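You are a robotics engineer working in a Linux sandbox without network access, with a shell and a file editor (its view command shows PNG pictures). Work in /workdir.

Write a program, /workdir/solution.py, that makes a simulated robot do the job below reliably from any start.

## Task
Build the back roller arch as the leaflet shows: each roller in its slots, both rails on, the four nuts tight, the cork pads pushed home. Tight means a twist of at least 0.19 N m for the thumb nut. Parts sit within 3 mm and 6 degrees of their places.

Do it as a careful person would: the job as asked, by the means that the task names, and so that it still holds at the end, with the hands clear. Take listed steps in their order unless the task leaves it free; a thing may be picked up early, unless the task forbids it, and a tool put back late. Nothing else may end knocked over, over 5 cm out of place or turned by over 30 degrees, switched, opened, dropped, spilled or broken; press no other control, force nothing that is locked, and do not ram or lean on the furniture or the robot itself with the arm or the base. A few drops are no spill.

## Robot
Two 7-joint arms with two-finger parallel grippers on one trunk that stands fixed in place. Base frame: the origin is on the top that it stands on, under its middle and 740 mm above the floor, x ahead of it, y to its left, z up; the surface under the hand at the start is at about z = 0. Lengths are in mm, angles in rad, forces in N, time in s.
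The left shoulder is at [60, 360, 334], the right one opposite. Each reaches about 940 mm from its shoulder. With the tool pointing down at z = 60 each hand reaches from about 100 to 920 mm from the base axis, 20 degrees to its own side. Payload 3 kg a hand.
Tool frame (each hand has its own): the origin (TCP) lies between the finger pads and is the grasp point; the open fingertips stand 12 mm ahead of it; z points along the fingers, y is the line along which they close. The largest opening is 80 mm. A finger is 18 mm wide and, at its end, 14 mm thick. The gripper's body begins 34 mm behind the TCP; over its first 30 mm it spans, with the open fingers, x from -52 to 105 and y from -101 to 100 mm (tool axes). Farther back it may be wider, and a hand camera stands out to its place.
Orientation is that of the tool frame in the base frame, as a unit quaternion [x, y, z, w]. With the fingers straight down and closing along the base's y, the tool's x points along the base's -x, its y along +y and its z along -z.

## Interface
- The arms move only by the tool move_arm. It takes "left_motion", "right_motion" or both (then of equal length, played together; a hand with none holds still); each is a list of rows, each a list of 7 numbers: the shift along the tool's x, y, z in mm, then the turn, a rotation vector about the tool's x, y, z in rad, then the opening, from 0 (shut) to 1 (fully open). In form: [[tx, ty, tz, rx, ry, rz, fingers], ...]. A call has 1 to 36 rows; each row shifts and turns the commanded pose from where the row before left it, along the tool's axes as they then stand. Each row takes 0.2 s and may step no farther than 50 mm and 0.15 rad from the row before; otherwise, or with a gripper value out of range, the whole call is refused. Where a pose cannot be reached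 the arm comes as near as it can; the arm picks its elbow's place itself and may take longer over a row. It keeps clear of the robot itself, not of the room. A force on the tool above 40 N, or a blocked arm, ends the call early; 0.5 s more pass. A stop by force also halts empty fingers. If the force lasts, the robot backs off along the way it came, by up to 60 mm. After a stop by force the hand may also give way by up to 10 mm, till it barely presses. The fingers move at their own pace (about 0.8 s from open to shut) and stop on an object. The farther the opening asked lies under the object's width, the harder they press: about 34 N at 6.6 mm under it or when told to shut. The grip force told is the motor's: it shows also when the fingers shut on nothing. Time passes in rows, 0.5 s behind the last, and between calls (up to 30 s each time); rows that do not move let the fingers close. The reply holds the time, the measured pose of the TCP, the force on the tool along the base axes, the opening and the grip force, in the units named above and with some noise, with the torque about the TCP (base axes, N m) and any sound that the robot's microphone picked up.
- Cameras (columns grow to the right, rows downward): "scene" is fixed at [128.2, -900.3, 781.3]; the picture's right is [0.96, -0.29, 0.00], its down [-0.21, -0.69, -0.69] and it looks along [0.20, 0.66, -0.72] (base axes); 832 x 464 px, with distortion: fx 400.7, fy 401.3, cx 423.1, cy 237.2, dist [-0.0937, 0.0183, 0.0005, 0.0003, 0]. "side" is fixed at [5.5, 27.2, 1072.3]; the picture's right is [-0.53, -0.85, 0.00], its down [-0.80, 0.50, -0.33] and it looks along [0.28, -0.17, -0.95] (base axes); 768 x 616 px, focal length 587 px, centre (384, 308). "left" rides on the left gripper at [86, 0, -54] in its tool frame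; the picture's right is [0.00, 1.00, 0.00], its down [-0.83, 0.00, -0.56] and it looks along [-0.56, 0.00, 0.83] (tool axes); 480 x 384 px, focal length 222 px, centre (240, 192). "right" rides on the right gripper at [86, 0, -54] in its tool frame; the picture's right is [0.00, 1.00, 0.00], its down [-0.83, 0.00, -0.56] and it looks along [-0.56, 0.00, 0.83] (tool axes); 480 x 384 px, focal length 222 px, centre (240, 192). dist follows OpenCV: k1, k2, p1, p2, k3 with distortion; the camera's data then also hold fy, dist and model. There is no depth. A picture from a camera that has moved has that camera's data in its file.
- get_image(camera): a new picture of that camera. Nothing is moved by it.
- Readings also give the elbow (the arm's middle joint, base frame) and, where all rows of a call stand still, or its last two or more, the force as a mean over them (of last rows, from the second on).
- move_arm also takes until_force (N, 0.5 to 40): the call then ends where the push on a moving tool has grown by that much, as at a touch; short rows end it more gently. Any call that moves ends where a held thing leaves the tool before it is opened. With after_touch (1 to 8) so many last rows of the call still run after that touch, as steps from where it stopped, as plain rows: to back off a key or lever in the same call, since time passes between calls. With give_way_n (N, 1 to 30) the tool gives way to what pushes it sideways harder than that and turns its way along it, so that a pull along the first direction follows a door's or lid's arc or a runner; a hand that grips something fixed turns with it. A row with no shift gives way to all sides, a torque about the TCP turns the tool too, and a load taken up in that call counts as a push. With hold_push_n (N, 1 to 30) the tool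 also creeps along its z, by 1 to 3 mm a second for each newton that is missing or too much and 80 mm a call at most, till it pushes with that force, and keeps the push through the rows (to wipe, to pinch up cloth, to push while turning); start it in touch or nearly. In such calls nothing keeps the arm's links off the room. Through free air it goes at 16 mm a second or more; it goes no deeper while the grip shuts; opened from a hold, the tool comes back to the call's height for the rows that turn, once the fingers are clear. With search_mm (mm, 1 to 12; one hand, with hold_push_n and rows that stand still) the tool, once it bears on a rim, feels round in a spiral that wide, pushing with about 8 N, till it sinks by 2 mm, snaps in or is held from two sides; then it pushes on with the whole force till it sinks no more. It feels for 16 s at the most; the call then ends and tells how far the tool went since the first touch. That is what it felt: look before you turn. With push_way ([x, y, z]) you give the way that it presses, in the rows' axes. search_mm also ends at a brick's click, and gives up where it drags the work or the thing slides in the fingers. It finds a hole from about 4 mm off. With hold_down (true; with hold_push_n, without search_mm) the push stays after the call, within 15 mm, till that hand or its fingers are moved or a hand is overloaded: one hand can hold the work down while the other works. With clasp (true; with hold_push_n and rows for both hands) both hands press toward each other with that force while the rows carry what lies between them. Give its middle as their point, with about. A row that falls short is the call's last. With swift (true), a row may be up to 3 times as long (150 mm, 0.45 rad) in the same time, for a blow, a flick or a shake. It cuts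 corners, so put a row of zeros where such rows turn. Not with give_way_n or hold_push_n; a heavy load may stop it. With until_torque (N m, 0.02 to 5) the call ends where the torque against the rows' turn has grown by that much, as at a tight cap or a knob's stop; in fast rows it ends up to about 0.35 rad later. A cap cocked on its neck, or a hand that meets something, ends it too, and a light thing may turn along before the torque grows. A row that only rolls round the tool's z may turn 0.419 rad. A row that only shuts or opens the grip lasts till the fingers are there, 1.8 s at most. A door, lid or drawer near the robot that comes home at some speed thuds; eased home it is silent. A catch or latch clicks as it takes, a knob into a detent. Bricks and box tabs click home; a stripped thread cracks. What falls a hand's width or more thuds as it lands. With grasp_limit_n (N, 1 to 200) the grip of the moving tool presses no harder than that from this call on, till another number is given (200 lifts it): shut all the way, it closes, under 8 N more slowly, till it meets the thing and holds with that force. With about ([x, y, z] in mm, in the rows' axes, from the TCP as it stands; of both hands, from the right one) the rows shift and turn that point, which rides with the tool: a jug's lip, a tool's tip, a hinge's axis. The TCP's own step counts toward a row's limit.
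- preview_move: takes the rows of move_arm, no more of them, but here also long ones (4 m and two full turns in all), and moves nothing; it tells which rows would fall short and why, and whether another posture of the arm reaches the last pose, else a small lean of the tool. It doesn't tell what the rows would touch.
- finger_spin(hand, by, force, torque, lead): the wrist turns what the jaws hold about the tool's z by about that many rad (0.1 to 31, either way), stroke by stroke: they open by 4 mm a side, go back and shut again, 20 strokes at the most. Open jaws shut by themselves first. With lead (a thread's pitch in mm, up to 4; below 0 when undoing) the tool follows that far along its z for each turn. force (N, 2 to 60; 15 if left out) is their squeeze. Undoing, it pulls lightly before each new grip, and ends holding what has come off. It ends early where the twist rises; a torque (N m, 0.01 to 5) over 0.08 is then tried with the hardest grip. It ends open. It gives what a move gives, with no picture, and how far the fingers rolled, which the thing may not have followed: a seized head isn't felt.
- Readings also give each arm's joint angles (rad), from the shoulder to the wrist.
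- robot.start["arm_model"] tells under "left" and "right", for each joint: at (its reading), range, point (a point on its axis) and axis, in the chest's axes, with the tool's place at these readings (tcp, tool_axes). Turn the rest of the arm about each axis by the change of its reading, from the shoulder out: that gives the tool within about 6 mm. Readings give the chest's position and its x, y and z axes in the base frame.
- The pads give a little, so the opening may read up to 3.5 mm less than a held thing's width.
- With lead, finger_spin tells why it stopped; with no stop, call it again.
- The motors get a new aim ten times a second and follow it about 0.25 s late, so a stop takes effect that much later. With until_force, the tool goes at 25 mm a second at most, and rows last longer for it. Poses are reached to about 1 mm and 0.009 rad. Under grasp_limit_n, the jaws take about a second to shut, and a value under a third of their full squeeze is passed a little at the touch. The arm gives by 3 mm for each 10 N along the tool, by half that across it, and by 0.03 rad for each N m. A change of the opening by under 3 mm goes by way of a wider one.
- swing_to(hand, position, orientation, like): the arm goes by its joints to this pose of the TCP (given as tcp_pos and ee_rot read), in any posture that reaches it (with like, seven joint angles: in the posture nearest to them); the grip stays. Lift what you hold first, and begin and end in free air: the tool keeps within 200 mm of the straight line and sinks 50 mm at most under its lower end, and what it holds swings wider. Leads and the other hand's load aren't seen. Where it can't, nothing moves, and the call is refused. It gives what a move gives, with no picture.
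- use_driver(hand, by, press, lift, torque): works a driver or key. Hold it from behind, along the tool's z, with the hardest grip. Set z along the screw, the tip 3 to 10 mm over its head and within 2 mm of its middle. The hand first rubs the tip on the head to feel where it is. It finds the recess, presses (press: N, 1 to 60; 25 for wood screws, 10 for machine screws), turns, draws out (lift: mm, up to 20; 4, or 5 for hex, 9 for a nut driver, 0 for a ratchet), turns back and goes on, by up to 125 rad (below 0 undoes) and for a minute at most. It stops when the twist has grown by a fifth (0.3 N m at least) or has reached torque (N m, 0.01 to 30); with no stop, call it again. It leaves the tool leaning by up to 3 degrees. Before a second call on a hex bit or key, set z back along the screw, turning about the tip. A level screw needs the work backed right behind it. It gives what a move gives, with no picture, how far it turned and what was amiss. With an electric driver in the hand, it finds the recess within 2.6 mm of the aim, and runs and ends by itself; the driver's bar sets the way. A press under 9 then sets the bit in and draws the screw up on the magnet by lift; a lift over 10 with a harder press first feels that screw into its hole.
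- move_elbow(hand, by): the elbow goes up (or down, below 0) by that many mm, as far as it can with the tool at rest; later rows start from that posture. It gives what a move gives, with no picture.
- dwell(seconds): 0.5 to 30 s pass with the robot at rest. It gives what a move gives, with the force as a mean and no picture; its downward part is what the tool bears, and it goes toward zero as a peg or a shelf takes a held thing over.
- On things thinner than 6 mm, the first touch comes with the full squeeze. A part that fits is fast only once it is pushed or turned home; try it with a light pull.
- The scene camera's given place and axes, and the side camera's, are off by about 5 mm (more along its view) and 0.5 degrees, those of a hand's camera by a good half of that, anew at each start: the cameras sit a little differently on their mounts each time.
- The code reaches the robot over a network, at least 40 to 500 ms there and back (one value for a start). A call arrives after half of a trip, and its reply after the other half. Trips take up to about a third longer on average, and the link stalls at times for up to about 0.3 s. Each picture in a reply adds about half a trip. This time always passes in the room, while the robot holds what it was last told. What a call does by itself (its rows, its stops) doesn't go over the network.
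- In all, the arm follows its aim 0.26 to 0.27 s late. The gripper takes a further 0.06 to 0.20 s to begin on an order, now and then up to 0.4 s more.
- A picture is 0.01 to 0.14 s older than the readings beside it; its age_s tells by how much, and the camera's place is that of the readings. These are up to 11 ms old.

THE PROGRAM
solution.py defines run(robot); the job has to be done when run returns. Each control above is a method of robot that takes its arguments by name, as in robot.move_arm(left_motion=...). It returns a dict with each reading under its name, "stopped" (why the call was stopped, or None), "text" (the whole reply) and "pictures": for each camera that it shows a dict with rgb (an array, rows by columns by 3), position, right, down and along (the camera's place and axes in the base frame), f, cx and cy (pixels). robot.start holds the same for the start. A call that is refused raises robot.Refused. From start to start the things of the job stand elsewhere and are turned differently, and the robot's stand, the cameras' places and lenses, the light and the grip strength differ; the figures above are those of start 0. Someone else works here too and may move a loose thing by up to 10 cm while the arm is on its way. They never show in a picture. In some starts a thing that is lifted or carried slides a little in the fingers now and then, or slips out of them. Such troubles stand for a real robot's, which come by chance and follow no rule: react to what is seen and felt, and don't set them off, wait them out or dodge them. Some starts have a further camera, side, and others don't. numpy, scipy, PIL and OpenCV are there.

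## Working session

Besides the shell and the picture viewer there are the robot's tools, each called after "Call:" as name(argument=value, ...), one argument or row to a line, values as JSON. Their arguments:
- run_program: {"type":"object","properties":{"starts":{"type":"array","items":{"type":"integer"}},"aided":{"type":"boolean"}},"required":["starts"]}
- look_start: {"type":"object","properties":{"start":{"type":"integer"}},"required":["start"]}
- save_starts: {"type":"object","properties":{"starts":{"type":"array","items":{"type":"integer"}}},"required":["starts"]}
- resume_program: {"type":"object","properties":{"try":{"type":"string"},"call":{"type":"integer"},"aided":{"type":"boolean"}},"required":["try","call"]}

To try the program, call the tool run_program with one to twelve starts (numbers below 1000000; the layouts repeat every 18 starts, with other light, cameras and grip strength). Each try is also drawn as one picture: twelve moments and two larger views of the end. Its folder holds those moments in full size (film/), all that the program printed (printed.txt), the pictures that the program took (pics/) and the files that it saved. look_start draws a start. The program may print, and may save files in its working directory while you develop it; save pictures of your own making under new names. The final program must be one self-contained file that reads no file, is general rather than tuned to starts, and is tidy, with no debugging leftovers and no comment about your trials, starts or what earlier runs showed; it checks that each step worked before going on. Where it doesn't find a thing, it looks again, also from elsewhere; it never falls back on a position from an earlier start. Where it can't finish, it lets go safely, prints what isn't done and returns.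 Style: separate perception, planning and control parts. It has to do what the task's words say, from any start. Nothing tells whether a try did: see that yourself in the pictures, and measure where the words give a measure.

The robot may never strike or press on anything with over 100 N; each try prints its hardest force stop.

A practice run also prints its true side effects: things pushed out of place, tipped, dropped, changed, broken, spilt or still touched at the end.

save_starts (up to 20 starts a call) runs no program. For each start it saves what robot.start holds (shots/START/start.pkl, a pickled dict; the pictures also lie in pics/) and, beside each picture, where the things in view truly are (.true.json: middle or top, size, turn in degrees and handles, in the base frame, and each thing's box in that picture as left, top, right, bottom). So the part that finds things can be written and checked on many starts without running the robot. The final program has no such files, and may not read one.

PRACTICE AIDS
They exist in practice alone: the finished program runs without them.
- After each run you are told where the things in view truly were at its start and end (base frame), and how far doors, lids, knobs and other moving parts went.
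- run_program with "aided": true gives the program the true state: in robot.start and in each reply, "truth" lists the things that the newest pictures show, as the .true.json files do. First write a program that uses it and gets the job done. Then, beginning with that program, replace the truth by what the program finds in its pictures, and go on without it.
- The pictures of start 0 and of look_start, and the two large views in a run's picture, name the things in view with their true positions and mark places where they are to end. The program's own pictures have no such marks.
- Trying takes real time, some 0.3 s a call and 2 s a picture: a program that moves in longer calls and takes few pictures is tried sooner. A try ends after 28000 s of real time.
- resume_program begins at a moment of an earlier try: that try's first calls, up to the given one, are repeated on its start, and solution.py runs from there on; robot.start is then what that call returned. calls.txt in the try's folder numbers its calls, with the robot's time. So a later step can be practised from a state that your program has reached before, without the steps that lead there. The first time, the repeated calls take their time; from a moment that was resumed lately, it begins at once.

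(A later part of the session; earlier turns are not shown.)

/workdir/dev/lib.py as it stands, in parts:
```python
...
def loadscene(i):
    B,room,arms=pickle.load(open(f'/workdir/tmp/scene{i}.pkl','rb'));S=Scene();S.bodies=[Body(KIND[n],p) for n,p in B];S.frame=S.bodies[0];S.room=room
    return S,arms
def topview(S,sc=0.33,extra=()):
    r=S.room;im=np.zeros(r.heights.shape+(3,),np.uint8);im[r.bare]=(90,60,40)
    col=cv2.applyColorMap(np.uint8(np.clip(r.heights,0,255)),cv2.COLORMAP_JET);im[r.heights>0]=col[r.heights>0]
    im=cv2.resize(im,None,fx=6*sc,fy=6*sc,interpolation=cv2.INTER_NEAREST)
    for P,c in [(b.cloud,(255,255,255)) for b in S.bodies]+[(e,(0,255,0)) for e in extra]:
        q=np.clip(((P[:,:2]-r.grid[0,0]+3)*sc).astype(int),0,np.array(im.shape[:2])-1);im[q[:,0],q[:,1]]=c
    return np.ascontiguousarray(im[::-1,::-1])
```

```bash
cd /workdir && sed -n 140,185p src/40_perception.py; cat src/50_planning.py src/60_control.py
```

```text
    points, _, normals_a, normals_b = body.kind.edges
    rays = apply(inverse(body.pose), view.eye) - points
    front_a, front_b = dot(rays, normals_a) > 0, dot(rays, normals_b) > 0
    some = np.flatnonzero((front_a != front_b) | (front_a & front_b & (dot(normals_a, normals_b) < 0.6)))
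    return some[view.sees(apply(body.pose, points[some]), [body, *others])]


def match_edges(body, view, some, reach):
    """For some edge points of a body: how many pixels off they are, and how that changes as they move."""
    camera = view.pose
    points = apply(body.pose, body.kind.edges.points[some])
    local = apply(inverse(camera), points)
    tangents = body.kind.edges.tangents[some] @ (camera[:3, :3].T @ body.pose[:3, :3]).T
    flat = local[:, :2] / local[:, 2:]
    along = (tangents[:, :2] - flat * tangents[:, 2:]) * view.focal / local[:, 2:]
    normals = unit(along[:, ::-1] * (1, -1))
    offsets, strengths = view.edge_offsets(view.project(points), normals, reach)
    gradients = np.c_[normals, -dot(normals, flat)] * view.focal / local[:, 2:] @ camera[:3, :3].T
    scale = np.minimum(1, 1.5 / length(gradients))
    return Match(points, gradients * scale[:, None], offsets * scale, np.clip((strengths - 3) / 9, 0, 1))


def twist_rows(match, about):
    """How the offsets answer to a small shift and turn along the axes of a pose."""
    moments = np.cross(match.points - about[:3, 3], match.gradients) * np.pi / 180
    return np.hstack([match.gradients @ about[:3, :3], moments @ about[:3, :3]])


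def twisted(twist):
    return shift(*twist[:3]) @ turn(*twist[3:])


def robust_step(rows, offsets, weights, reach, so_far, leeway):
    """The change of the unknowns that best explains the offsets, outliers aside."""
    step, stiffness = np.zeros(len(so_far)), 1 / np.square(leeway)
    for tolerance in np.linspace(reach / 1.5, max(0.3, reach / 5), 5):
        trusted = rows.T * (weights / (1 + ((offsets - rows @ step) / tolerance) ** 2) ** 2)
        step = np.linalg.solve(trusted @ rows + np.diag(stiffness), trusted @ offsets - stiffness * so_far)
    return step


def colour_share(body, views, others):
    """How much of the body's visible surface has its colour; None if hardly any of it is in view."""
    points, normals = body.kind.skin
    some = thinned(points, body.kind.radius / 8)
    points, normals = apply(body.pose, points[some]), normals[some] @ body.pose[:3, :3].T

# ======================================================================================
# Planning: postures, paths and viewpoints
# ======================================================================================

ARM_MARGIN, TRAVEL_MARGIN = 12.0, 20.0


class Obstacles:
    """All that stands on the table, as a cloud of points, and the table top itself."""

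    def __init__(self, clouds):
        points = np.vstack([[(0, 0, -FAR)], *clouds])
        self.tree = cKDTree(points, balanced_tree=False)
        self.by_y = np.ascontiguousarray(points[np.argsort(points[:, 1])].T, np.float32)

    def gaps(self, points, reach=FAR):
        """How far each point is from the nearest obstacle, the table aside, up to a reach."""
        return np.minimum(self.tree.query(points, distance_upper_bound=reach)[0], reach)

    def hand_gap(self, tool, opening, reach=FAR):
        """How far the hand is from the nearest obstacle, the table aside, up to a reach."""
        hand, gap = hand_shape(round(opening)), reach
        corners = apply(tool, hand.corners)
        low, high = np.float32(corners.min(0) - reach), np.float32(corners.max(0) + reach)
        near = self.by_y[:, slice(*np.searchsorted(self.by_y[1], (low[1], high[1])))]
        near = near[:, (near[2] > low[2]) & (near[2] < high[2]) & (near[0] > low[0]) & (near[0] < high[0])]
        near = tool[:3, :3].T @ (near - tool[:3, 3:])
        for piece, planes in zip(hand.pieces, hand.planes):
            some = near
            for axis, (low, high) in enumerate(zip(piece.min(0) - gap, piece.max(0) + gap)):
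                some = some[:, (some[axis] > low) & (some[axis] < high)]
            gap = (planes[:, :3] @ some + planes[:, 3:]).max(0).min(initial=gap)
            if gap < 0:
                break
        return gap


def hand_floor(tool, opening):
    """The height of the hand's lowest point."""
    return apply(tool, hand_shape(round(opening)).corners)[:, 2].min()


def ball_gaps(these, those):
    """The least gap between two sets of balls, each (..., count, 4)."""
    these, those = these[..., :, None, :], those[..., None, :, :]
    return (length(these[..., :3] - those[..., :3]) - these[..., 3] - those[..., 3]).min((-1, -2))


class ArmPlanner:
    """Finds postures and paths for one arm while the other one stands still."""

    def __init__(self, arm, joints, obstacles, other_arm, other_joints):
        self.arm, self.joints, self.obstacles = arm, joints, obstacles
        self.rest_of_robot = np.vstack([POLE, other_arm.base, other_arm.balls(other_joints) + (0, 0, 0, 16)])

    def arm_gaps(self, postures):
        """For each posture, how near the arm comes to the robot, and its links to the room."""
        balls, part = self.arm.balls(postures), self.arm.part_of_ball
        links, outer = balls[:, (part >= 2) & (part < 7)], balls[:, part >= 4]
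        to_room = np.minimum(self.obstacles.gaps(links[..., :3], 60 + FAR), links[..., 2]) - links[..., 3]
        return np.min([to_room.min(1), ball_gaps(balls[:, part >= 1], self.rest_of_robot),
                       ball_gaps(outer, self.arm.base), ball_gaps(outer, balls[:, part <= 1]),
                       ball_gaps(balls[:, part == 7], balls[:, part == 4])], axis=0)

    def strain(self, postures):
        """How awkward postures are: near a joint's end, or with elbow or wrist turned over."""
        room = np.minimum(postures - self.arm.low, self.arm.high - postures)
        cramped = np.maximum(0, 1 - room / (0.3, 0.3, 0.3, 0.05, 0.3, 0.2, 0.25))
        stretched = np.maximum(0, 0.9 - postures[..., 3])
        return 3 * dot(cramped, cramped) + 20 * stretched ** 2 + postures ** 2 @ (0.25, 0, 0.6, 0, 0.4, 0, 0)

    def posture(self, tool, near=None, within=np.inf, pull=0.5):
        """The best free posture for a tool pose and its cost, or None. Postures close to near are preferred."""
        near = self.joints if near is None else near
        postures = self.arm.postures(tool)
        travel = np.abs(postures - near).max(1, initial=0)
        postures, costs = postures[travel < within], (self.strain(postures) + pull * travel)[travel < within]
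        order = np.argsort(costs)
        for batch in (order[:2], order[2:32:3], order[32::6]):
            free = batch[self.arm_gaps(postures[batch]) > ARM_MARGIN] if len(batch) else batch
            if len(free):
                return postures[free[0]], costs[free[0]]
        return None

    def path_is_free(self, start, goal, opening, load):
        """Whether the joints can go straight from start to goal, with load (points in the tool frame) in hand."""
        postures = np.linspace(start, goal, 2 + int(np.abs(goal - start).max() / 0.035))
        arm_gaps = self.arm_gaps(postures)
        if arm_gaps.min() < min(ARM_MARGIN, arm_gaps[0], arm_gaps[-1]) - 1:
            return False
        tools = self.arm.tool(postures)
        points = tools[:, :3, 3]
        if (points[:, 2].min() < points[[0, -1], 2].min() - 40
                or length(points - np.linspace(points[0], points[-1], len(points))).max() > 170):
            return False

        def gap(tool):
            carried = apply(tool, load)
            return min(self.obstacles.hand_gap(tool, opening), hand_floor(tool, opening),
                       self.obstacles.gaps(carried).min(initial=FAR), carried[:, 2].min(initial=FAR))

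        needed = np.minimum(*(gap(tools[end]) - 3 + 0.1 * length(points - points[end]) for end in (0, -1)))
        return all(gap(tool) > min(need, TRAVEL_MARGIN) for tool, need in zip(tools, needed))

    def waypoints(self, goal, random):
        """Postures by way of which the arm might get to the goal: above both ends, between them and at random."""
        found = []
        for share, lift in itertools.product((0, 0.25, 0.5, 0.75, 1), (0, 50, 110, 220)):
            near = self.joints + share * (goal - self.joints)
            choice = self.posture(shift(z=lift) @ self.arm.tool(near), near, pull=3)
            if choice:
                found.append(choice[0])
        centres = self.joints + random.random((150, 1)) * (goal - self.joints)
        scattered = np.clip(centres + random.normal(0, 0.6, (150, 7)), self.arm.low + 0.1, self.arm.high - 0.1)
        tools = self.arm.tool(scattered)
        sensible = (self.arm_gaps(scattered) > FAR - 1) & (tools[:, 2, 3] > 100) & (tools[:, 2, 2] < -0.3)
        return found + list(scattered[sensible][:40])

    def route(self, goal, opening, load, barred, random):
        """The postures of a short free path to the goal, or None. No leg of it heads for a barred posture first."""
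        def usable(a, b):
            return (not (a is self.joints and any(np.abs(b - posture).max() < 0.05 for posture in barred))
                    and self.path_is_free(a, b, opening, load))

        def effort(a, b):
            return 0.5 + length((a - b) * (1, 1.3, 0.8, 1, 0.5, 0.5, 0.4))

        if usable(self.joints, goal):
            return [goal]
        nodes = [self.joints, goal] + self.waypoints(goal, random)
        queue, reached = [(0.0, 0.0, [0])], set()
        while queue:
            _, spent, path = heapq.heappop(queue)
            here = path[-1]
            if here in reached or (here and not usable(nodes[path[-2]], nodes[here])):
                continue
            if here == 1:
                return [nodes[i] for i in path[1:]]
            reached.add(here)
            for i in set(range(len(nodes))) - reached:
                cost = spent + effort(nodes[here], nodes[i])
                heapq.heappush(queue, (cost + (effort(nodes[i], goal) if i != 1 else 0), cost, path + [i]))
        return None

    def viewpoints(self, target, distance, opening, unlike=(), slants=(0, 22, 40)):
        """Tool poses with postures from which the hand's camera sees the target, the handiest first.

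        They differ as far as is easy from the tool poses in unlike. A slant is the view's angle from straight down.
        """
        sight = unit((-0.41, 0, 0.912))
        found = []
        for yaw, slant in itertools.product(range(0, 360, 30), slants):
            tool = turn(z=yaw) @ turn(y=24 - slant) @ DOWN
            tool[:3, 3] = target - apply(tool, distance * sight + CAMERA_MOUNT[:3, 3])
            if min(hand_floor(tool, opening), self.obstacles.hand_gap(tool, opening)) < FAR:
                continue
            choice = self.posture(tool)
            if choice:
                line = np.linspace(target, apply(tool, CAMERA_MOUNT[:3, 3]), 20)[2:]
                robot = np.vstack([self.rest_of_robot, self.arm.base, self.arm.balls(choice[0])[self.arm.part_of_ball < 5]])
                hidden = ball_gaps(np.c_[line, np.zeros(len(line))], robot) < 5 or self.obstacles.gaps(line[4:]).min() < 10
                alike = sum(max(0, 1 - difference(tool, other)[1] / 100) for other in unlike)
                found.append((choice[1] + 6 * alike + 20 * hidden, len(found), tool, choice[0]))
        return [(tool, joints) for _, _, tool, joints in sorted(found)]


# ======================================================================================
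# Control
# ======================================================================================

class Link:
    """The calls to the robot, and its newest readings."""

    def __init__(self, robot):
        self.robot, self.readings = robot, robot.start

    def call(self, name, **arguments):
        """Runs one control; False if it was refused."""
        try:
            self.readings = getattr(self.robot, name)(**arguments)
        except self.robot.Refused as refusal:
            note('REFUSED', name, refusal)  # dev
            return False
        return True


class Hand:
    """Drives one arm and its gripper. It keeps track of the commanded pose, from which rows are counted."""

    def __init__(self, link, side):
        self.link, self.side = link, side
        self.aim, self.opening = self.tool, min(self.gap, WIDEST)

    def read(self, name):
        return np.array(self.link.readings[f'{self.side}_{name}'], float)

    @property
    def tool(self):
        return pose(self.read('tcp_pos'), Rotation.from_quat(self.read('ee_rot')).as_matrix())

    @property
    def joints(self):
        return self.read('joint angles')

    @property
    def gap(self):
        return float(self.read('finger_gap'))

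    @property
    def twist(self):
        """The torque in N m that resists a turn about the tool's z."""
        return -self.read('wrist_torque') @ self.tool[:3, 2]

    def row(self, step=(0, 0, 0), rotation=(0, 0, 0)):
        return [*map(float, step), *map(float, rotation), self.opening / WIDEST]

    def rows_to(self, target, step=40.0, turn_step=0.14):
        """The rows of a straight move; the aim goes on to the target."""
        way, rotation = target[:3, 3] - self.aim[:3, 3], rotation_between(self.aim, target)
        count = int(max(length(way) / step, length(rotation) / turn_step)) + 1
        rows = [self.row(way @ between(self.aim, target, i / count)[:3, :3] / count, rotation / count)
                for i in range(count)]
        self.aim = target
        return rows

    def play(self, rows, **options):
        """Runs rows; True if they ran to their end."""
        for first in range(0, len(rows), 36):
            done = self.link.call('move_arm', **{f'{self.side}_motion': rows[first:first + 36]}, **options)
            if not done or self.link.readings['stopped'] or 'reach' in self.link.readings['text']:
                self.aim = self.tool
                return False
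        return True

    def move(self, target, step=40.0, **options):
        """Goes straight to a pose; True if it got there."""
        return self.play(self.rows_to(target, step), **options)

    def rest(self, rows=1):
        self.play([self.row()] * rows)

    def open_to(self, opening):
        if opening != self.opening:
            self.opening = opening
            self.rest()

    def swing(self, target, joints):
        """Goes by the joints to a pose, in the given posture; False if the robot declines."""
        done = self.link.call('swing_to', hand=self.side, position=target[:3, 3].tolist(), like=joints.tolist(),
                              orientation=Rotation.from_matrix(target[:3, :3]).as_quat().tolist())
        if done:
            self.aim = self.tool if self.link.readings['stopped'] else target
        return done

    def picture(self):
        """A picture from this hand's camera, once the arm has settled."""
        self.rest()
        return self.link.robot.get_image(camera=self.side)['pictures'][self.side]
```

```bash
cd /workdir && cat src/55_grips.py dev/trace.py dev/survey_run.py dev/t13.py dev/all.sh dev/lib.py
```

```text
# ======================================================================================
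# Planning: how a part gets to its seat
# ======================================================================================

BACK_OFF, RAISE, RUN_UP, LEAST_GAP = 60.0, 70.0, 8.0, 1.5
READY = np.array([0.3, 0.2, 0.0, 2.2, 0.0, 0.7, -0.8])
PARKS = [np.array([swivel - 1.1, -0.2, -swivel, 2.25, 0.0, 1.1, 0.0]) for swivel in (0.0, -1.05, 1.05)]

Option = namedtuple('Option', 'cost pose')
# width, opening, release: the gap of the fingers that hold, fetch and leave the part; drop: how far over its seat it
# is let go; grips: poses of the tool on it; turns: those that leave it as it is; shoves: headings and fingertip heights.
Handling = namedtuple('Handling', 'width opening release drop grips turns shoves')
Reach = namedtuple('Reach', 'cost side tool backed raised')
Transfer = namedtuple('Transfer', 'cost body grip pick put seat')
Shove = namedtuple('Shove', 'cost body start way')


def cheapest(plans):
    return min(filter(None, plans), key=lambda plan: plan.cost, default=None)


def by_cost(plans):
    return sorted(plans, key=lambda plan: plan.cost)


def both_ways(*values):
    return sorted({sign * value for value in values for sign in (1, -1)})


def backed(tool):
    """From where the empty hand comes to a pose."""
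    return tool @ shift(z=-BACK_OFF)


def raised(tool):
    """From where the loaded hand comes to a pose."""
    return shift(z=RAISE) @ tool


def low_grip(x, pitch):
    """A grip with the fingertips just over the table."""
    tool = shift(x) @ turn(y=pitch) @ DOWN @ shift(z=-4)
    return shift(z=1.2 - hand_floor(tool, 0)) @ tool


FLIPS = [Option(0, turn(z=yaw)) for yaw in (0, 180)]
HANDLING = {
    **dict.fromkeys(ROLLERS, Handling(
        13.3, 28, 20, 0,
        by_cost(Option(abs(pitch) / 4 + back / 3, turn(y=pitch) @ shift(z=back) @ DOWN)
                for pitch in both_ways(0, 8) for back in (0, 6)),
        by_cost(Option(abs(roll) / 15, turn(x=roll) @ flip.pose) for roll in both_ways(0, 8, 16, 24) for flip in FLIPS),
        [(0, 8), (180, 8)])),
    RAIL: Handling(
        17.7, 28, 24, 12,
        by_cost(Option(abs(roll) / 4 + abs(x) / 30 + back / 6,
                       shift(x, 0, arch(x) + RAIL_THICKNESS / 2) @ turn(x=roll) @ shift(z=back) @ DOWN)
                for x in both_ways(22, 60) for roll in both_ways(0, 6, 11, 16, 21) for back in (3.5, 6.5)),
        FLIPS, [(heading, height) for heading in (0, 180) for height in (2.5, 17, 27)]),
    NUT: Handling(
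        25.2, 40, 34, 6.5,
        by_cost(Option(abs(pitch) / 10, low_grip(0, pitch)) for pitch in (0, -20, 20, 40)),
        [Option(0, turn(z=yaw)) for yaw in range(0, 360, 15)], [(heading, 4) for heading in range(0, 360, 45)]),
    PAD: Handling(
        33.4, 46, 39, 4,
        by_cost(Option(abs(pitch) / 10 + abs(x) / 15, low_grip(x, pitch))
                for x in both_ways(0, 24) for pitch in (0, -20, 20, 40)),
        FLIPS, [(heading, 4) for heading in range(0, 360, 90)])}


def park_posture(arm, point):
    """The resting posture that leaves the other hand most room at a point."""
    hand = np.array([(*point[:2], z, 0) for z in (100, 200, 300, 400)])
    return max(PARKS, key=lambda posture: min(220, ball_gaps(hand, arm.balls(posture))))


class PartPlanner:
    """Plans the next move of one part: onto a seat, or else to where it can be gripped better.

    Tool poses near those that failed before cost extra, so that a new try differs from the last.
    """

    def __init__(self, scene, arms, body, seats, failures, ignored=()):
        self.scene, self.arms, self.body, self.seats, self.failures = scene, arms, body, seats, failures
        self.handling, self.obstacles = HANDLING[body.kind], Obstacles(scene.clouds(body, *ignored))
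        self.seatings = {}

    def reach(self, side, tool, cost):
        """The postures with which one arm comes to a tool pose and leaves it, or None."""
        other = self.arms[OTHER[side]]
        planner = ArmPlanner(self.arms[side], READY, self.obstacles, other, park_posture(other, tool[:3, 3]))
        there = planner.posture(tool, pull=0.1)
        ends = there and [planner.posture(end, there[0], within=0.7, pull=3) for end in (backed(tool), raised(tool))]
        if not ends or not all(ends):
            return None
        failed = sum(np.all(np.less(difference(tool, other), (4, 4))) for other in self.failures[side])
        return Reach(cost + there[1] + 6 * failed, side, tool, ends[0][0], ends[1][0])

    def crowding(self, poses):
        """The cost of the hand's least gap at these pairs of tool pose and opening; None if there is no room."""
        gap = 10.0
        for tool, opening in poses:
            gap = self.obstacles.hand_gap(tool, opening, gap)
            if gap < LEAST_GAP or hand_floor(tool, opening) < 0.9:
                return None
        return 10 / gap - 1

    def reaches(self, place, grip, opening):
        """For each arm that can, the best way to hold the part by a grip while the part is at a place."""
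        best = {}
        for cost, twist in self.handling.turns:
            tool = place @ twist @ grip.pose
            hopeful = [side for side in SIDES if side not in best or best[side].cost > cost + 0.3]
            crowding = self.crowding([(tool @ shift(z=-back), opening) for back in (0, 12, 30, BACK_OFF)]
                                     + [(shift(z=up) @ tool, self.handling.width) for up in (12, 30, RAISE)]
                                     ) if hopeful else None
            for side in hopeful if crowding is not None else ():
                if found := cheapest([best.get(side), self.reach(side, tool, cost + crowding)]):
                    best[side] = found
        return best

    def picks(self, place):
        for grip in self.handling.grips:
            for pick in self.reaches(place, grip, self.handling.opening).values():
                yield grip, pick

    def seating(self, grip, side):
        """The best seat for the part in this grip and the way to it, or None."""
        if id(grip) not in self.seatings:
            can_spin = self.body.kind is not NUT or angle(grip.pose[:3, 2], -UP) < 1
            self.seatings[id(grip)] = sorted(
                ((put, seat) for seat in self.seats if can_spin for put in self.reaches(
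                    shift(z=self.handling.drop) @ self.scene.frame.pose @ seat, grip, self.handling.release).values()),
                key=lambda pair: pair[0].cost)
        return next((pair for pair in self.seatings[id(grip)] if pair[0].side == side), None)

    def direct(self, place):
        """The best transfer from a place straight to a seat, or None."""
        best = None
        for grip in self.handling.grips:
            puts = {side: pair for side in SIDES if (pair := self.seating(grip, side))}
            if any(not best or grip.cost + put.cost < best.cost for put, _ in puts.values()):
                picks = self.reaches(place, grip, self.handling.opening)
                best = cheapest([best] + [Transfer(grip.cost + picks[side].cost + put.cost, self.body, grip, picks[side], put, seat)
                                          for side, (put, seat) in puts.items() if side in picks])
        return best

    def room_around(self, place, reach=FAR):
        """How far the part would lie from everything else, up to a reach."""
        points = apply(place, self.body.kind.sparse)
        bases = min(length(points[:, :2] - arm.shoulder[:2]).min() - BASE_RADIUS for arm in self.arms.values())
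        return min(self.obstacles.gaps(points, reach).min(), bases, ball_gaps(np.c_[points, 0 * points[:, 0]], POLE))

    @cached_property
    def free_places(self):
        """Open places on the table from which the part could go on to a seat, the best first."""
        kind, room = self.body.kind, self.scene.room
        spots = room.grid[::5, ::5][room.bare[::5, ::5]]
        openness = self.obstacles.gaps(np.c_[spots, np.full(len(spots), 15)], 90)
        costs = length(spots - self.scene.frame.middle[:2]) / 150 - openness / 10
        places = []
        for x, y in spots[np.argsort(costs)][np.sort(costs) < 0]:
            for yaw in range(0, kind.rests[0].span, 30):
                place = shift(x, y) @ turn(z=yaw) @ kind.rests[0].pose
                if (room.is_bare(apply(place, kind.sparse)) and self.room_around(place) > 20
                        and all(np.any(np.greater(difference(place, other.pose), (80, 40))) for other in places)
                        and (not self.seats or (onward := self.direct(place)))):
                    places.append(Option(onward.cost if self.seats else 0, place))
            if len(places) >= 12:
                break
        return by_cost(places)

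    def aside(self, allowed=lambda place: True):
        """The best transfer to a free place on the table, or None."""
        best = None
        for grip, pick in self.picks(self.body.pose):
            for cost, place in self.free_places:
                cost += grip.cost + pick.cost + 6
                if (not best or cost < best.cost) and allowed(place):
                    put = self.reaches(place, grip, self.handling.opening).get(pick.side)
                    best = cheapest([best, put and Transfer(cost + put.cost, self.body, grip, pick, put, None)])
        return best

    def push(self, way, height):
        """The best start for the shut fingertips, at this height, to push the part along a way, or None."""
        cloud, best = self.body.cloud, None
        for tilt, lean, yaw in itertools.product((0, -15, 15, -30, 30), (0, -15), (90, 270, 0, 180)):
            cost = abs(tilt) / 10 + abs(lean) / 20
            if best and cost > best.cost:
                continue
            tool = (turn(z=np.degrees(np.arctan2(way[1], way[0]))) @ turn(x=tilt) @ turn(y=lean) @ turn(z=yaw)
                    @ DOWN @ shift(z=-FINGERTIP))
            behind = self.body.middle - (self.body.kind.radius + 40) * unit(way)
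            tool = shift(*behind[:2], height - hand_floor(tool, 0)) @ tool
            for _ in range(25):
                gap = hand_shape(0).gaps(apply(inverse(tool), cloud)).min()
                tool = shift(*gap * unit(way)) @ tool
                if gap < 0.3:
                    break
            else:
                continue
            start, end = shift(*-RUN_UP * unit(way)) @ tool, shift(*way) @ tool
            path = [between(start, end, share) for share in np.linspace(0, 1, 2 + int(length(way) / 12))]
            crowding = self.crowding([(step, 0) for step in path + [raised(start), raised(end)]])
            for side in SIDES if crowding is not None else ():
                first, last = self.reach(side, start, cost + crowding), self.reach(side, end, 0)
                if first and last and np.abs(first.raised - last.raised).max() < 1:
                    best = cheapest([best, first._replace(cost=first.cost + last.cost / 2)])
        return best

    def shove(self):
        """The best push along the table after which the part can go straight to a seat, or None."""
        place, best = self.body.pose, None
        needed = min(5, self.room_around(place) - 2)
        for heading, shoves in itertools.groupby(self.handling.shoves, key=lambda pair: pair[0]):
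            heights, direction = [height for _, height in shoves], (turn(z=heading) @ place)[:3, 0]
            for distance in range(20, 260, 20):
                moved = shift(*distance * direction) @ place
                if self.room_around(moved) < needed or not self.scene.room.is_on_table(apply(moved, self.body.kind.sparse)):
                    break
                onward = self.direct(moved)
                for height in heights if onward else ():
                    cost = onward.cost + distance / 50 + height / 12 + 4
                    if (not best or cost < best.cost) and (start := self.push(distance * direction, height)):
                        best = cheapest([best, Shove(cost + start.cost / 2, self.body, start, distance * direction)])
        return best


def plan_move(scene, arms, kind, seats, failures):
    """The next move towards filling one of the seats with a loose part of this kind, or None."""
    planners = [PartPlanner(scene, arms, body, seats, failures) for body in scene.loose(kind)]
    best = cheapest(planner.direct(planner.body.pose) for planner in planners)
    if not best or best.cost > 14:
        best = cheapest([best] + [plan for planner in planners for plan in (planner.shove(), planner.aside())])
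    return best


# ---- development wrapper (not part of the final program) ----
import pickle as _pickle, time as _time, traceback as _tb
np.set_printoptions(precision=2, suppress=True, linewidth=200)
_LOG = open('log.txt', 'w'); _NOW = [0.0, 0]
def _fmt(a):
    if isinstance(a, np.ndarray) and a.shape == (4, 4):
        return '<%.1f %.1f %.1f|%.1f %.1f %.1f>' % (*a[:3, 3], *Rotation.from_matrix(a[:3, :3] @ (DOWN[:3, :3] if a[2, 2] < -0.2 else np.eye(3))).as_euler('ZYX', degrees=True))
    if isinstance(a, Body): return a.kind.name + _fmt(a.pose)
    if isinstance(a, (float, np.floating)): return '%.2f' % a
    if isinstance(a, (list, tuple)): return '[' + ' '.join(map(_fmt, a)) + ']'
    return str(a)
def note(*a): print('%.0f #%d' % tuple(_NOW), *map(_fmt, a), file=_LOG, flush=True)
class _Traced:
    def __init__(s, robot):
        s.r = robot; s.start = robot.start; s.Refused = robot.Refused; s.f = open('trace.pkl', 'wb'); s.c = open('moves.txt', 'w')
        _pickle.dump(('start', {}, {k: v for k, v in robot.start.items() if k != 'pictures'}), s.f)
    def __getattr__(s, name):
        def call(**k):
            _NOW[1] += 1; t0 = _time.time()
            try: r = getattr(s.r, name)(**k)
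            except s.r.Refused as e:
                _pickle.dump((name, k, str(e)), s.f); raise
            keep = dict(r)
            if name == 'get_image':
                keep['pictures'] = {c: dict(p, rgb=cv2.imencode('.png', p['rgb'])[1]) for c, p in r['pictures'].items()}
            elif 't' in r:
                _NOW[0] = r['t']; h = k.get('hand') or ('left' if 'left_motion' in k else 'right')
                say = [l for l in r['text'].split('\n') if not l.startswith(('left_', 'right_', 'chest', 't:', 'left joints', 'right joints', 'stops so', 'truth'))]
                print('%.0f #%d' % tuple(_NOW), name[:5], h[0], len(k.get(h + '_motion', [])), _fmt(pose(r[h + '_tcp_pos'], Rotation.from_quat(r[h + '_ee_rot']).as_matrix())), 'F', r[h + '_force'], 'M', r[h + '_wrist_torque'], 'gap', r[h + '_finger_gap'], '%.1fs' % (_time.time() - t0), *[x[:130] for x in say], file=s.c, flush=True)
            _pickle.dump((name, k, keep), s.f); s.f.flush()
            return r
        return call
_run = run
def run(robot):
    t0, c0 = _time.time(), _time.process_time()
    try: _run(_Traced(robot))
    except Exception:
        note(_tb.format_exc()); raise
    finally: note('real', _time.time() - t0, 'cpu', _time.process_time() - c0)

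def run(robot):
    link = Link(robot); hands = {s: Hand(link, s) for s in SIDES}
    arms = {s: Arm(robot.start['arm_model'][s], robot.start['chest position']) for s in SIDES}
    g = np.mgrid[-100:900:20, -1100:900:20].reshape(2, -1).T
    lid = np.c_[g, np.interp(g[:, 0], (440, 660, 680), (100, 400, 900))]
    obs = Obstacles([lid]); rnd = np.random.default_rng(0)
    other = dict(left='right', right='left')
    def planner(s): return ArmPlanner(arms[s], hands[s].joints, obs, arms[other[s]], hands[other[s]].joints)
    def travel(s, tool, joints):
        barred = []
        for _ in range(6):
            path = planner(s).route(joints, 80, np.zeros((0, 3)), barred, rnd)
            if path is None: note('no route'); continue
            for q in path:
                if not hands[s].swing(tool if q is joints else arms[s].tool(q), q): barred.append(q); break
            else: return True
    def park(s):
        tool = shift(300, 640 if s == 'left' else -680, 330) @ turn(z=45 if s == 'left' else -45) @ DOWN
        travel(s, tool, planner(s).posture(tool)[0])
    def look(s, target, dist, unlike=(), slants=(0, 22, 40)):
        for tool, joints in planner(s).viewpoints(np.array(target, float), dist, 80, unlike, slants)[:3]:
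            if travel(s, tool, joints):
                note('look', s, target, tool, joints); hands[s].picture(); return tool
        note('no view', target); return np.eye(4)
    frame = [t for t in robot.start['truth'] if t['name'] == 'arch frame'][0]['centre']
    for h in hands.values():
        t = h.tool; t[0, 3] = min(t[0, 3], 400); t[2, 3] = 350; h.move(t)
    park('right')
    for s, spots in (('left', [(340, 480), (380, 240), (380, 0), (150, 0)]), ('right', [(150, -680), (380, -740), (380, -490), (380, -240)])):
        for x, y in spots: look(s, (x, y, 0), 400, slants=(0, 10))
        seen = []
        for dist in (300, 230, 230): seen.append(look(s, frame, dist, seen, (15, 30)))
        park(s)
from lib import *
for i in map(int,sys.argv[1:]):
    S,arms=loadscene(i);out=[];t00=time.time()
    for kind,seats in STEPS.items():
        seats=list(seats);n=0;out.append('|'+kind.name[:3])
        while seats and S.loose(kind) and n<10:
            t0=time.time();p=plan_move(S,arms,kind,seats,{s:[] for s in SIDES});n+=1;dt=time.time()-t0;tt='(%.0fs)'%dt if dt>2 else ''
            if p is None:
                b=S.loose(kind)[0];out.append('NONE%s'%b.middle[:2].round().astype(int)+tt);b.seat=seats.pop();b.pose=S.frame.pose@b.seat;continue
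            if isinstance(p,Shove):
                p.body.pose=shift(*p.way)@p.body.pose;out.append('shove%s%.0f:%.0f'%(p.start.side[0],length(p.way),p.cost)+tt)
            elif p.seat is None:
                p.body.pose=level(p.body.kind,p.put.tool@inverse(p.grip.pose));out.append('aside%s%s%s:%.0f'%(p.pick.side[0],p.body.kind.name[:3],p.body.middle[:2].round().astype(int),p.cost)+tt)
            else:
                p.body.seat=p.seat;p.body.pose=S.frame.pose@p.seat;seats=[s for s in seats if s is not p.seat]
                out.append('%s%.0f'%(p.pick.side[0],p.cost)+('/r%.0f'%angle(p.grip.pose[:3,2],-UP) if kind is RAIL else '')+tt)
    print(i,*out,'%.0fs'%(time.time()-t00),flush=True)
#!/bin/bash
cd /workdir/dev; (python3 $1 0 1 2 3 4 5 6 7 8 > /tmp/a.txt 2>&1 &  python3 $1 9 10 11 12 13 14 15 16 17 > /tmp/b.txt 2>&1; wait); cat /tmp/a.txt /tmp/b.txt
import os
os.environ['OMP_NUM_THREADS']='1';os.environ['OPENBLAS_NUM_THREADS']='1'
import glob,sys,pickle,time,json
sys.path.insert(0,'/workdir/tmp')
from mont import mont
for _f in sorted(glob.glob('/workdir/src/*.py')): exec(compile(open(_f).read(),_f,'exec'))
np.set_printoptions(precision=2,suppress=True,linewidth=170)
VERBOSE=[False]
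def _fmt(a):
    if isinstance(a, np.ndarray) and a.shape == (4, 4):
        return '<%.1f %.1f %.1f|%.1f %.1f %.1f>' % (*a[:3, 3], *Rotation.from_matrix(a[:3, :3] @ (DOWN[:3, :3] if a[2, 2] < -0.2 else np.eye(3))).as_euler('ZYX', degrees=True))
    if isinstance(a, Body): return a.kind.name + _fmt(a.pose)
    if isinstance(a, (float, np.floating)): return '%.2f' % a
    if isinstance(a, (list, tuple)): return '[' + ' '.join(map(_fmt, a)) + ']'
    return str(a)
def note(*a):
    if VERBOSE[0]: print(*map(_fmt,a))
def pr(*a): print(*map(_fmt,a),flush=True)
def trace(run):
    out=[];f=open(glob.glob(f'/workdir/runs/{run}/trace.pkl')[0],'rb')
    while True:
        try: out.append(pickle.load(f))
        except Exception: return out
OTHER=dict(left='right',right='left')
TRUEKIND={'arch frame':FRAME,'smooth roller':SMOOTH,'ridged roller':RIDGED,'ball roller':BALL,'curved rail':RAIL,'cork pad':PAD,'thumb nut':NUT}
def truebody(t):
    k=TRUEKIND[t['name']];T=turn(z=t['yaw']+(90 if k in ROLLERS or k is PAD else 0));T[:3,3]=t['centre']-k.middle
    return Body(k,T)
def truths(T):
    d={}
    for n,k,r in T:
        if isinstance(r,dict):
            for t in r.get('truth',[]):
                if t['name'] in TRUEKIND: d[t['name'],tuple(np.round(np.array(t['centre'])/1))]=truebody(t)
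    return list(d.values())
def shots(T):
    out=[];last=T[0][2]
    for i,(n,k,r) in enumerate(T):
        if n=='get_image' and k['camera'] in SIDES:
            p=dict(r['pictures'][k['camera']]);p['rgb']=cv2.imdecode(p['rgb'],1);out.append((k['camera'],p,last,i))
        elif isinstance(r,dict) and 'left_tcp_pos' in r: last=r
    return out
SURVEYS=sorted([d.split('/')[-1] for d in glob.glob('/workdir/runs/009*')+glob.glob('/workdir/runs/01[01]_*')],key=lambda s:int(s.split('start')[1])%18)
def mkviews(T,cams=None):
    st=T[0][2];arms={s:Arm(st['arm_model'][s],st['chest position']) for s in SIDES};cams=cams or {s:Camera() for s in SIDES};V=[]
    for s,p,last,i in shots(T):
        o=OTHER[s];A=arms[s]
        balls=np.vstack([POLE,A.base,arms[o].base,arms[o].balls(last[o+'_joint angles']),A.balls(last[s+'_joint angles'])[A.part_of_ball<5]])
        v=View(cams[s],p,last[s+'_tcp_pos'],last[s+'_finger_gap'],balls);v.call=i;v.side=s;v.truth=T[i][2].get('truth');V.append(v)
    return V,cams,arms
def overlay(v,bodies,sc=2):
    im=cv2.resize(v.image[...,::-1].astype(np.uint8),None,fx=sc,fy=sc,interpolation=cv2.INTER_CUBIC)
    for b in bodies:
        some=outline(b,v,[o for o in bodies if o is not b])
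        if len(some)<1: continue
        m=match_edges(b,v,some,1.5)
        for q,d,w in zip(v.project(m.points),m.offsets,m.weights):
            cv2.circle(im,tuple((((q+.5)*sc-.5)*16).round().astype(int)),8,(0,255,0) if w>0.2 and abs(d)<0.6 else (0,0,255),-1,16,4)
    return im
cv2.setNumThreads(1)
KIND={k.name:k for k in (FRAME,*ROLLERS,RAIL,NUT,PAD,*RACKS,LEAFLET)}
def loadscene(i):
    B,room,arms=pickle.load(open(f'/workdir/tmp/scene{i}.pkl','rb'));S=Scene();S.bodies=[Body(KIND[n],p) for n,p in B];S.frame=S.bodies[0];S.room=room
    return S,arms
def topview(S,sc=0.33,extra=()):
    r=S.room;im=np.zeros(r.heights.shape+(3,),np.uint8);im[r.bare]=(90,60,40)
    col=cv2.applyColorMap(np.uint8(np.clip(r.heights,0,255)),cv2.COLORMAP_JET);im[r.heights>0]=col[r.heights>0]
    im=cv2.resize(im,None,fx=6*sc,fy=6*sc,interpolation=cv2.INTER_NEAREST)
    for P,c in [(b.cloud,(255,255,255)) for b in S.bodies]+[(e,(0,255,0)) for e in extra]:
        q=np.clip(((P[:,:2]-r.grid[0,0]+3)*sc).astype(int),0,np.array(im.shape[:2])-1);im[q[:,0],q[:,1]]=c
    return np.ascontiguousarray(im[::-1,::-1])
```

View /workdir/start0/pics/000_side.png

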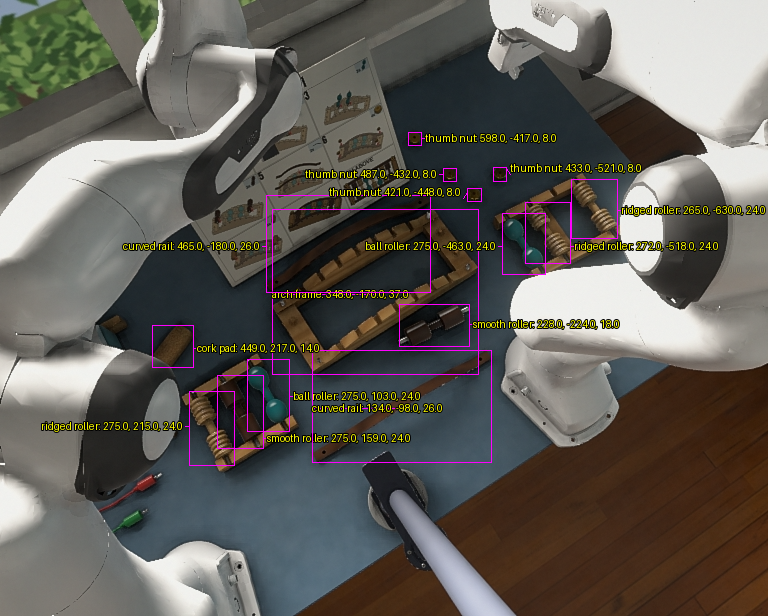

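```bash
cd /workdir/dev && cat exp1.py | head -120; cat ../tmp/mont.py; cat > t14.py <<'E'
from lib import *
ims=[]
for i in map(int,sys.argv[1:]):
    S,arms=loadscene(i)
    ex=[np.array([(a.shoulder[0]+97*np.cos(t),a.shoulder[1]+97*np.sin(t),0) for t in np.linspace(0,6.28,200)]) for a in arms.values()]+[np.array([(50*np.cos(t),50*np.sin(t),0) for t in np.linspace(0,6.28,200)])]
    im=topview(S,0.5,ex)[40:,60:-60].copy();cv2.putText(im,str(i),(5,25),0,0.8,(255,255,255),2);ims.append(im)
cv2.imwrite('/workdir/tmp/tv.png',np.vstack([np.hstack(ims[k:k+2]) for k in range(0,len(ims),2)]))
E
python3 t14.py 2 3 5 8 6 11
```

```text
def run(robot):
    link = Link(robot); hands = {s: Hand(link, s) for s in SIDES}
    arms = {s: Arm(robot.start['arm_model'][s], robot.start['chest position']) for s in SIDES}
    obs = Obstacles([]); other = dict(left='right', right='left')
    def planner(s): return ArmPlanner(arms[s], hands[s].joints, obs, arms[other[s]], hands[other[s]].joints)
    def go(s, tool): hands[s].swing(tool, planner(s).posture(tool)[0])
    for h in hands.values():
        t = h.tool; t[0, 3] = min(t[0, 3], 400); t[2, 3] = 350; h.move(t)
    go('left', shift(300, 400, 350) @ DOWN)
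    h = hands['right']
    def truth(*names):
        r = robot.get_image(camera='scene')
        note([(t['name'][:5], t['centre'], t['yaw'], t['tilt']) for t in r['truth'] if t['name'] in names])
    def st(what): note(what, h.tool, h.read('force'), h.read('wrist_torque'), h.gap, link.readings['stopped'])
    h.open_to(30)
    def rl(): return [t for t in robot.get_image(camera='right')['truth'] if t['name'] == 'curved rail' and t['centre'][0] < 400][0]
    def tr(w): r = rl(); note('  ', w, h.gap, (np.array(r['centre']) - h.tool[:3, 3]).round(1), r['yaw'], r['tilt'], r['foot_top_z'])
    go('right', shift(250, -100, 300) @ turn(z=90) @ DOWN)
    for off, roll, up in ((-22, 0, 6.5), (-22, 0, 1), (-22, -16, 1), (0, -16, 1), (0, -16, 6.5), (-22, -8, 6.5), (-50, 0, 1), (-22, -16, 6.5)):
        r = rl(); note('case', off, roll, up)
        if r['tilt'] > 20: break
        rail = shift(*r['centre'][:2], 0) @ turn(z=r['yaw'] % 180)
        g = rail @ shift(off, 0, arch(off) + 3.5) @ turn(x=-roll) @ shift(z=up) @ DOWN
        lv = rail @ shift(off, 0, arch(off) + 3.5 + up) @ DOWN
        go('right', g @ shift(z=-40)); h.move(g, step=5, until_force=5)
        h.open_to(0); h.move(shift(z=100) @ g, step=20); tr('up')
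        go('right', shift(z=100) @ lv); tr('level')
        go('right', shift(180, 0, 200) @ lv @ turn(z=30)); go('right', shift(z=50) @ lv); tr('swung')
        h.move(lv, step=5, until_force=3); h.open_to(30); h.move(shift(z=50) @ lv)
    h.open_to(0)
    for x0, sg in ((100, 1), (125, -1)):
        r = rl(); rail = shift(*r['centre'][:2], 0) @ turn(z=r['yaw'] % 180)
        rail = shift(464.6, -180 + (sg < 0) * 60, 0) @ turn(z=90)
        def along(x, z): return rail @ shift(sg * x, 0, z) @ turn(x=15) @ turn(z=-90) @ DOWN
        z = arch(x0) + 7 + 14
        go('right', shift(300, -200, 250) @ DOWN); go('right', along(-x0 - 30, z + 60)); h.move(along(-x0 - 30, z), step=5, until_force=4); st('down')
        for x in (15, 30, 45, 60):
            h.move(along(-x0 - 14 + x, z), step=5, until_force=4); st('pushed')
        truth('curved rail'); h.move(along(-x0 + 30, 200))
import sys,cv2,numpy as np
def mont(ims,out,cols=4,scale=1.0,labels=None):
    ims=[cv2.resize(i,None,fx=scale,fy=scale,interpolation=cv2.INTER_CUBIC if scale>1 else cv2.INTER_AREA) for i in ims]
    H=max(i.shape[0] for i in ims);W=max(i.shape[1] for i in ims)
    ims=[cv2.copyMakeBorder(i,0,H-i.shape[0],0,W-i.shape[1],0) for i in ims]
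    for k,i in enumerate(ims): cv2.putText(i,str(labels[k] if labels else k),(4,16),0,0.5,(0,255,255),1)
    while len(ims)%cols: ims.append(ims[0]*0)
    cv2.imwrite(out,np.vstack([np.hstack(ims[k:k+cols]) for k in range(0,len(ims),cols)]))
if __name__=='__main__':
    fs=sys.argv[4:]
    mont([cv2.imread(f) for f in fs],sys.argv[1],int(sys.argv[2]),float(sys.argv[3]),[f.split('/')[-1] for f in fs])
```

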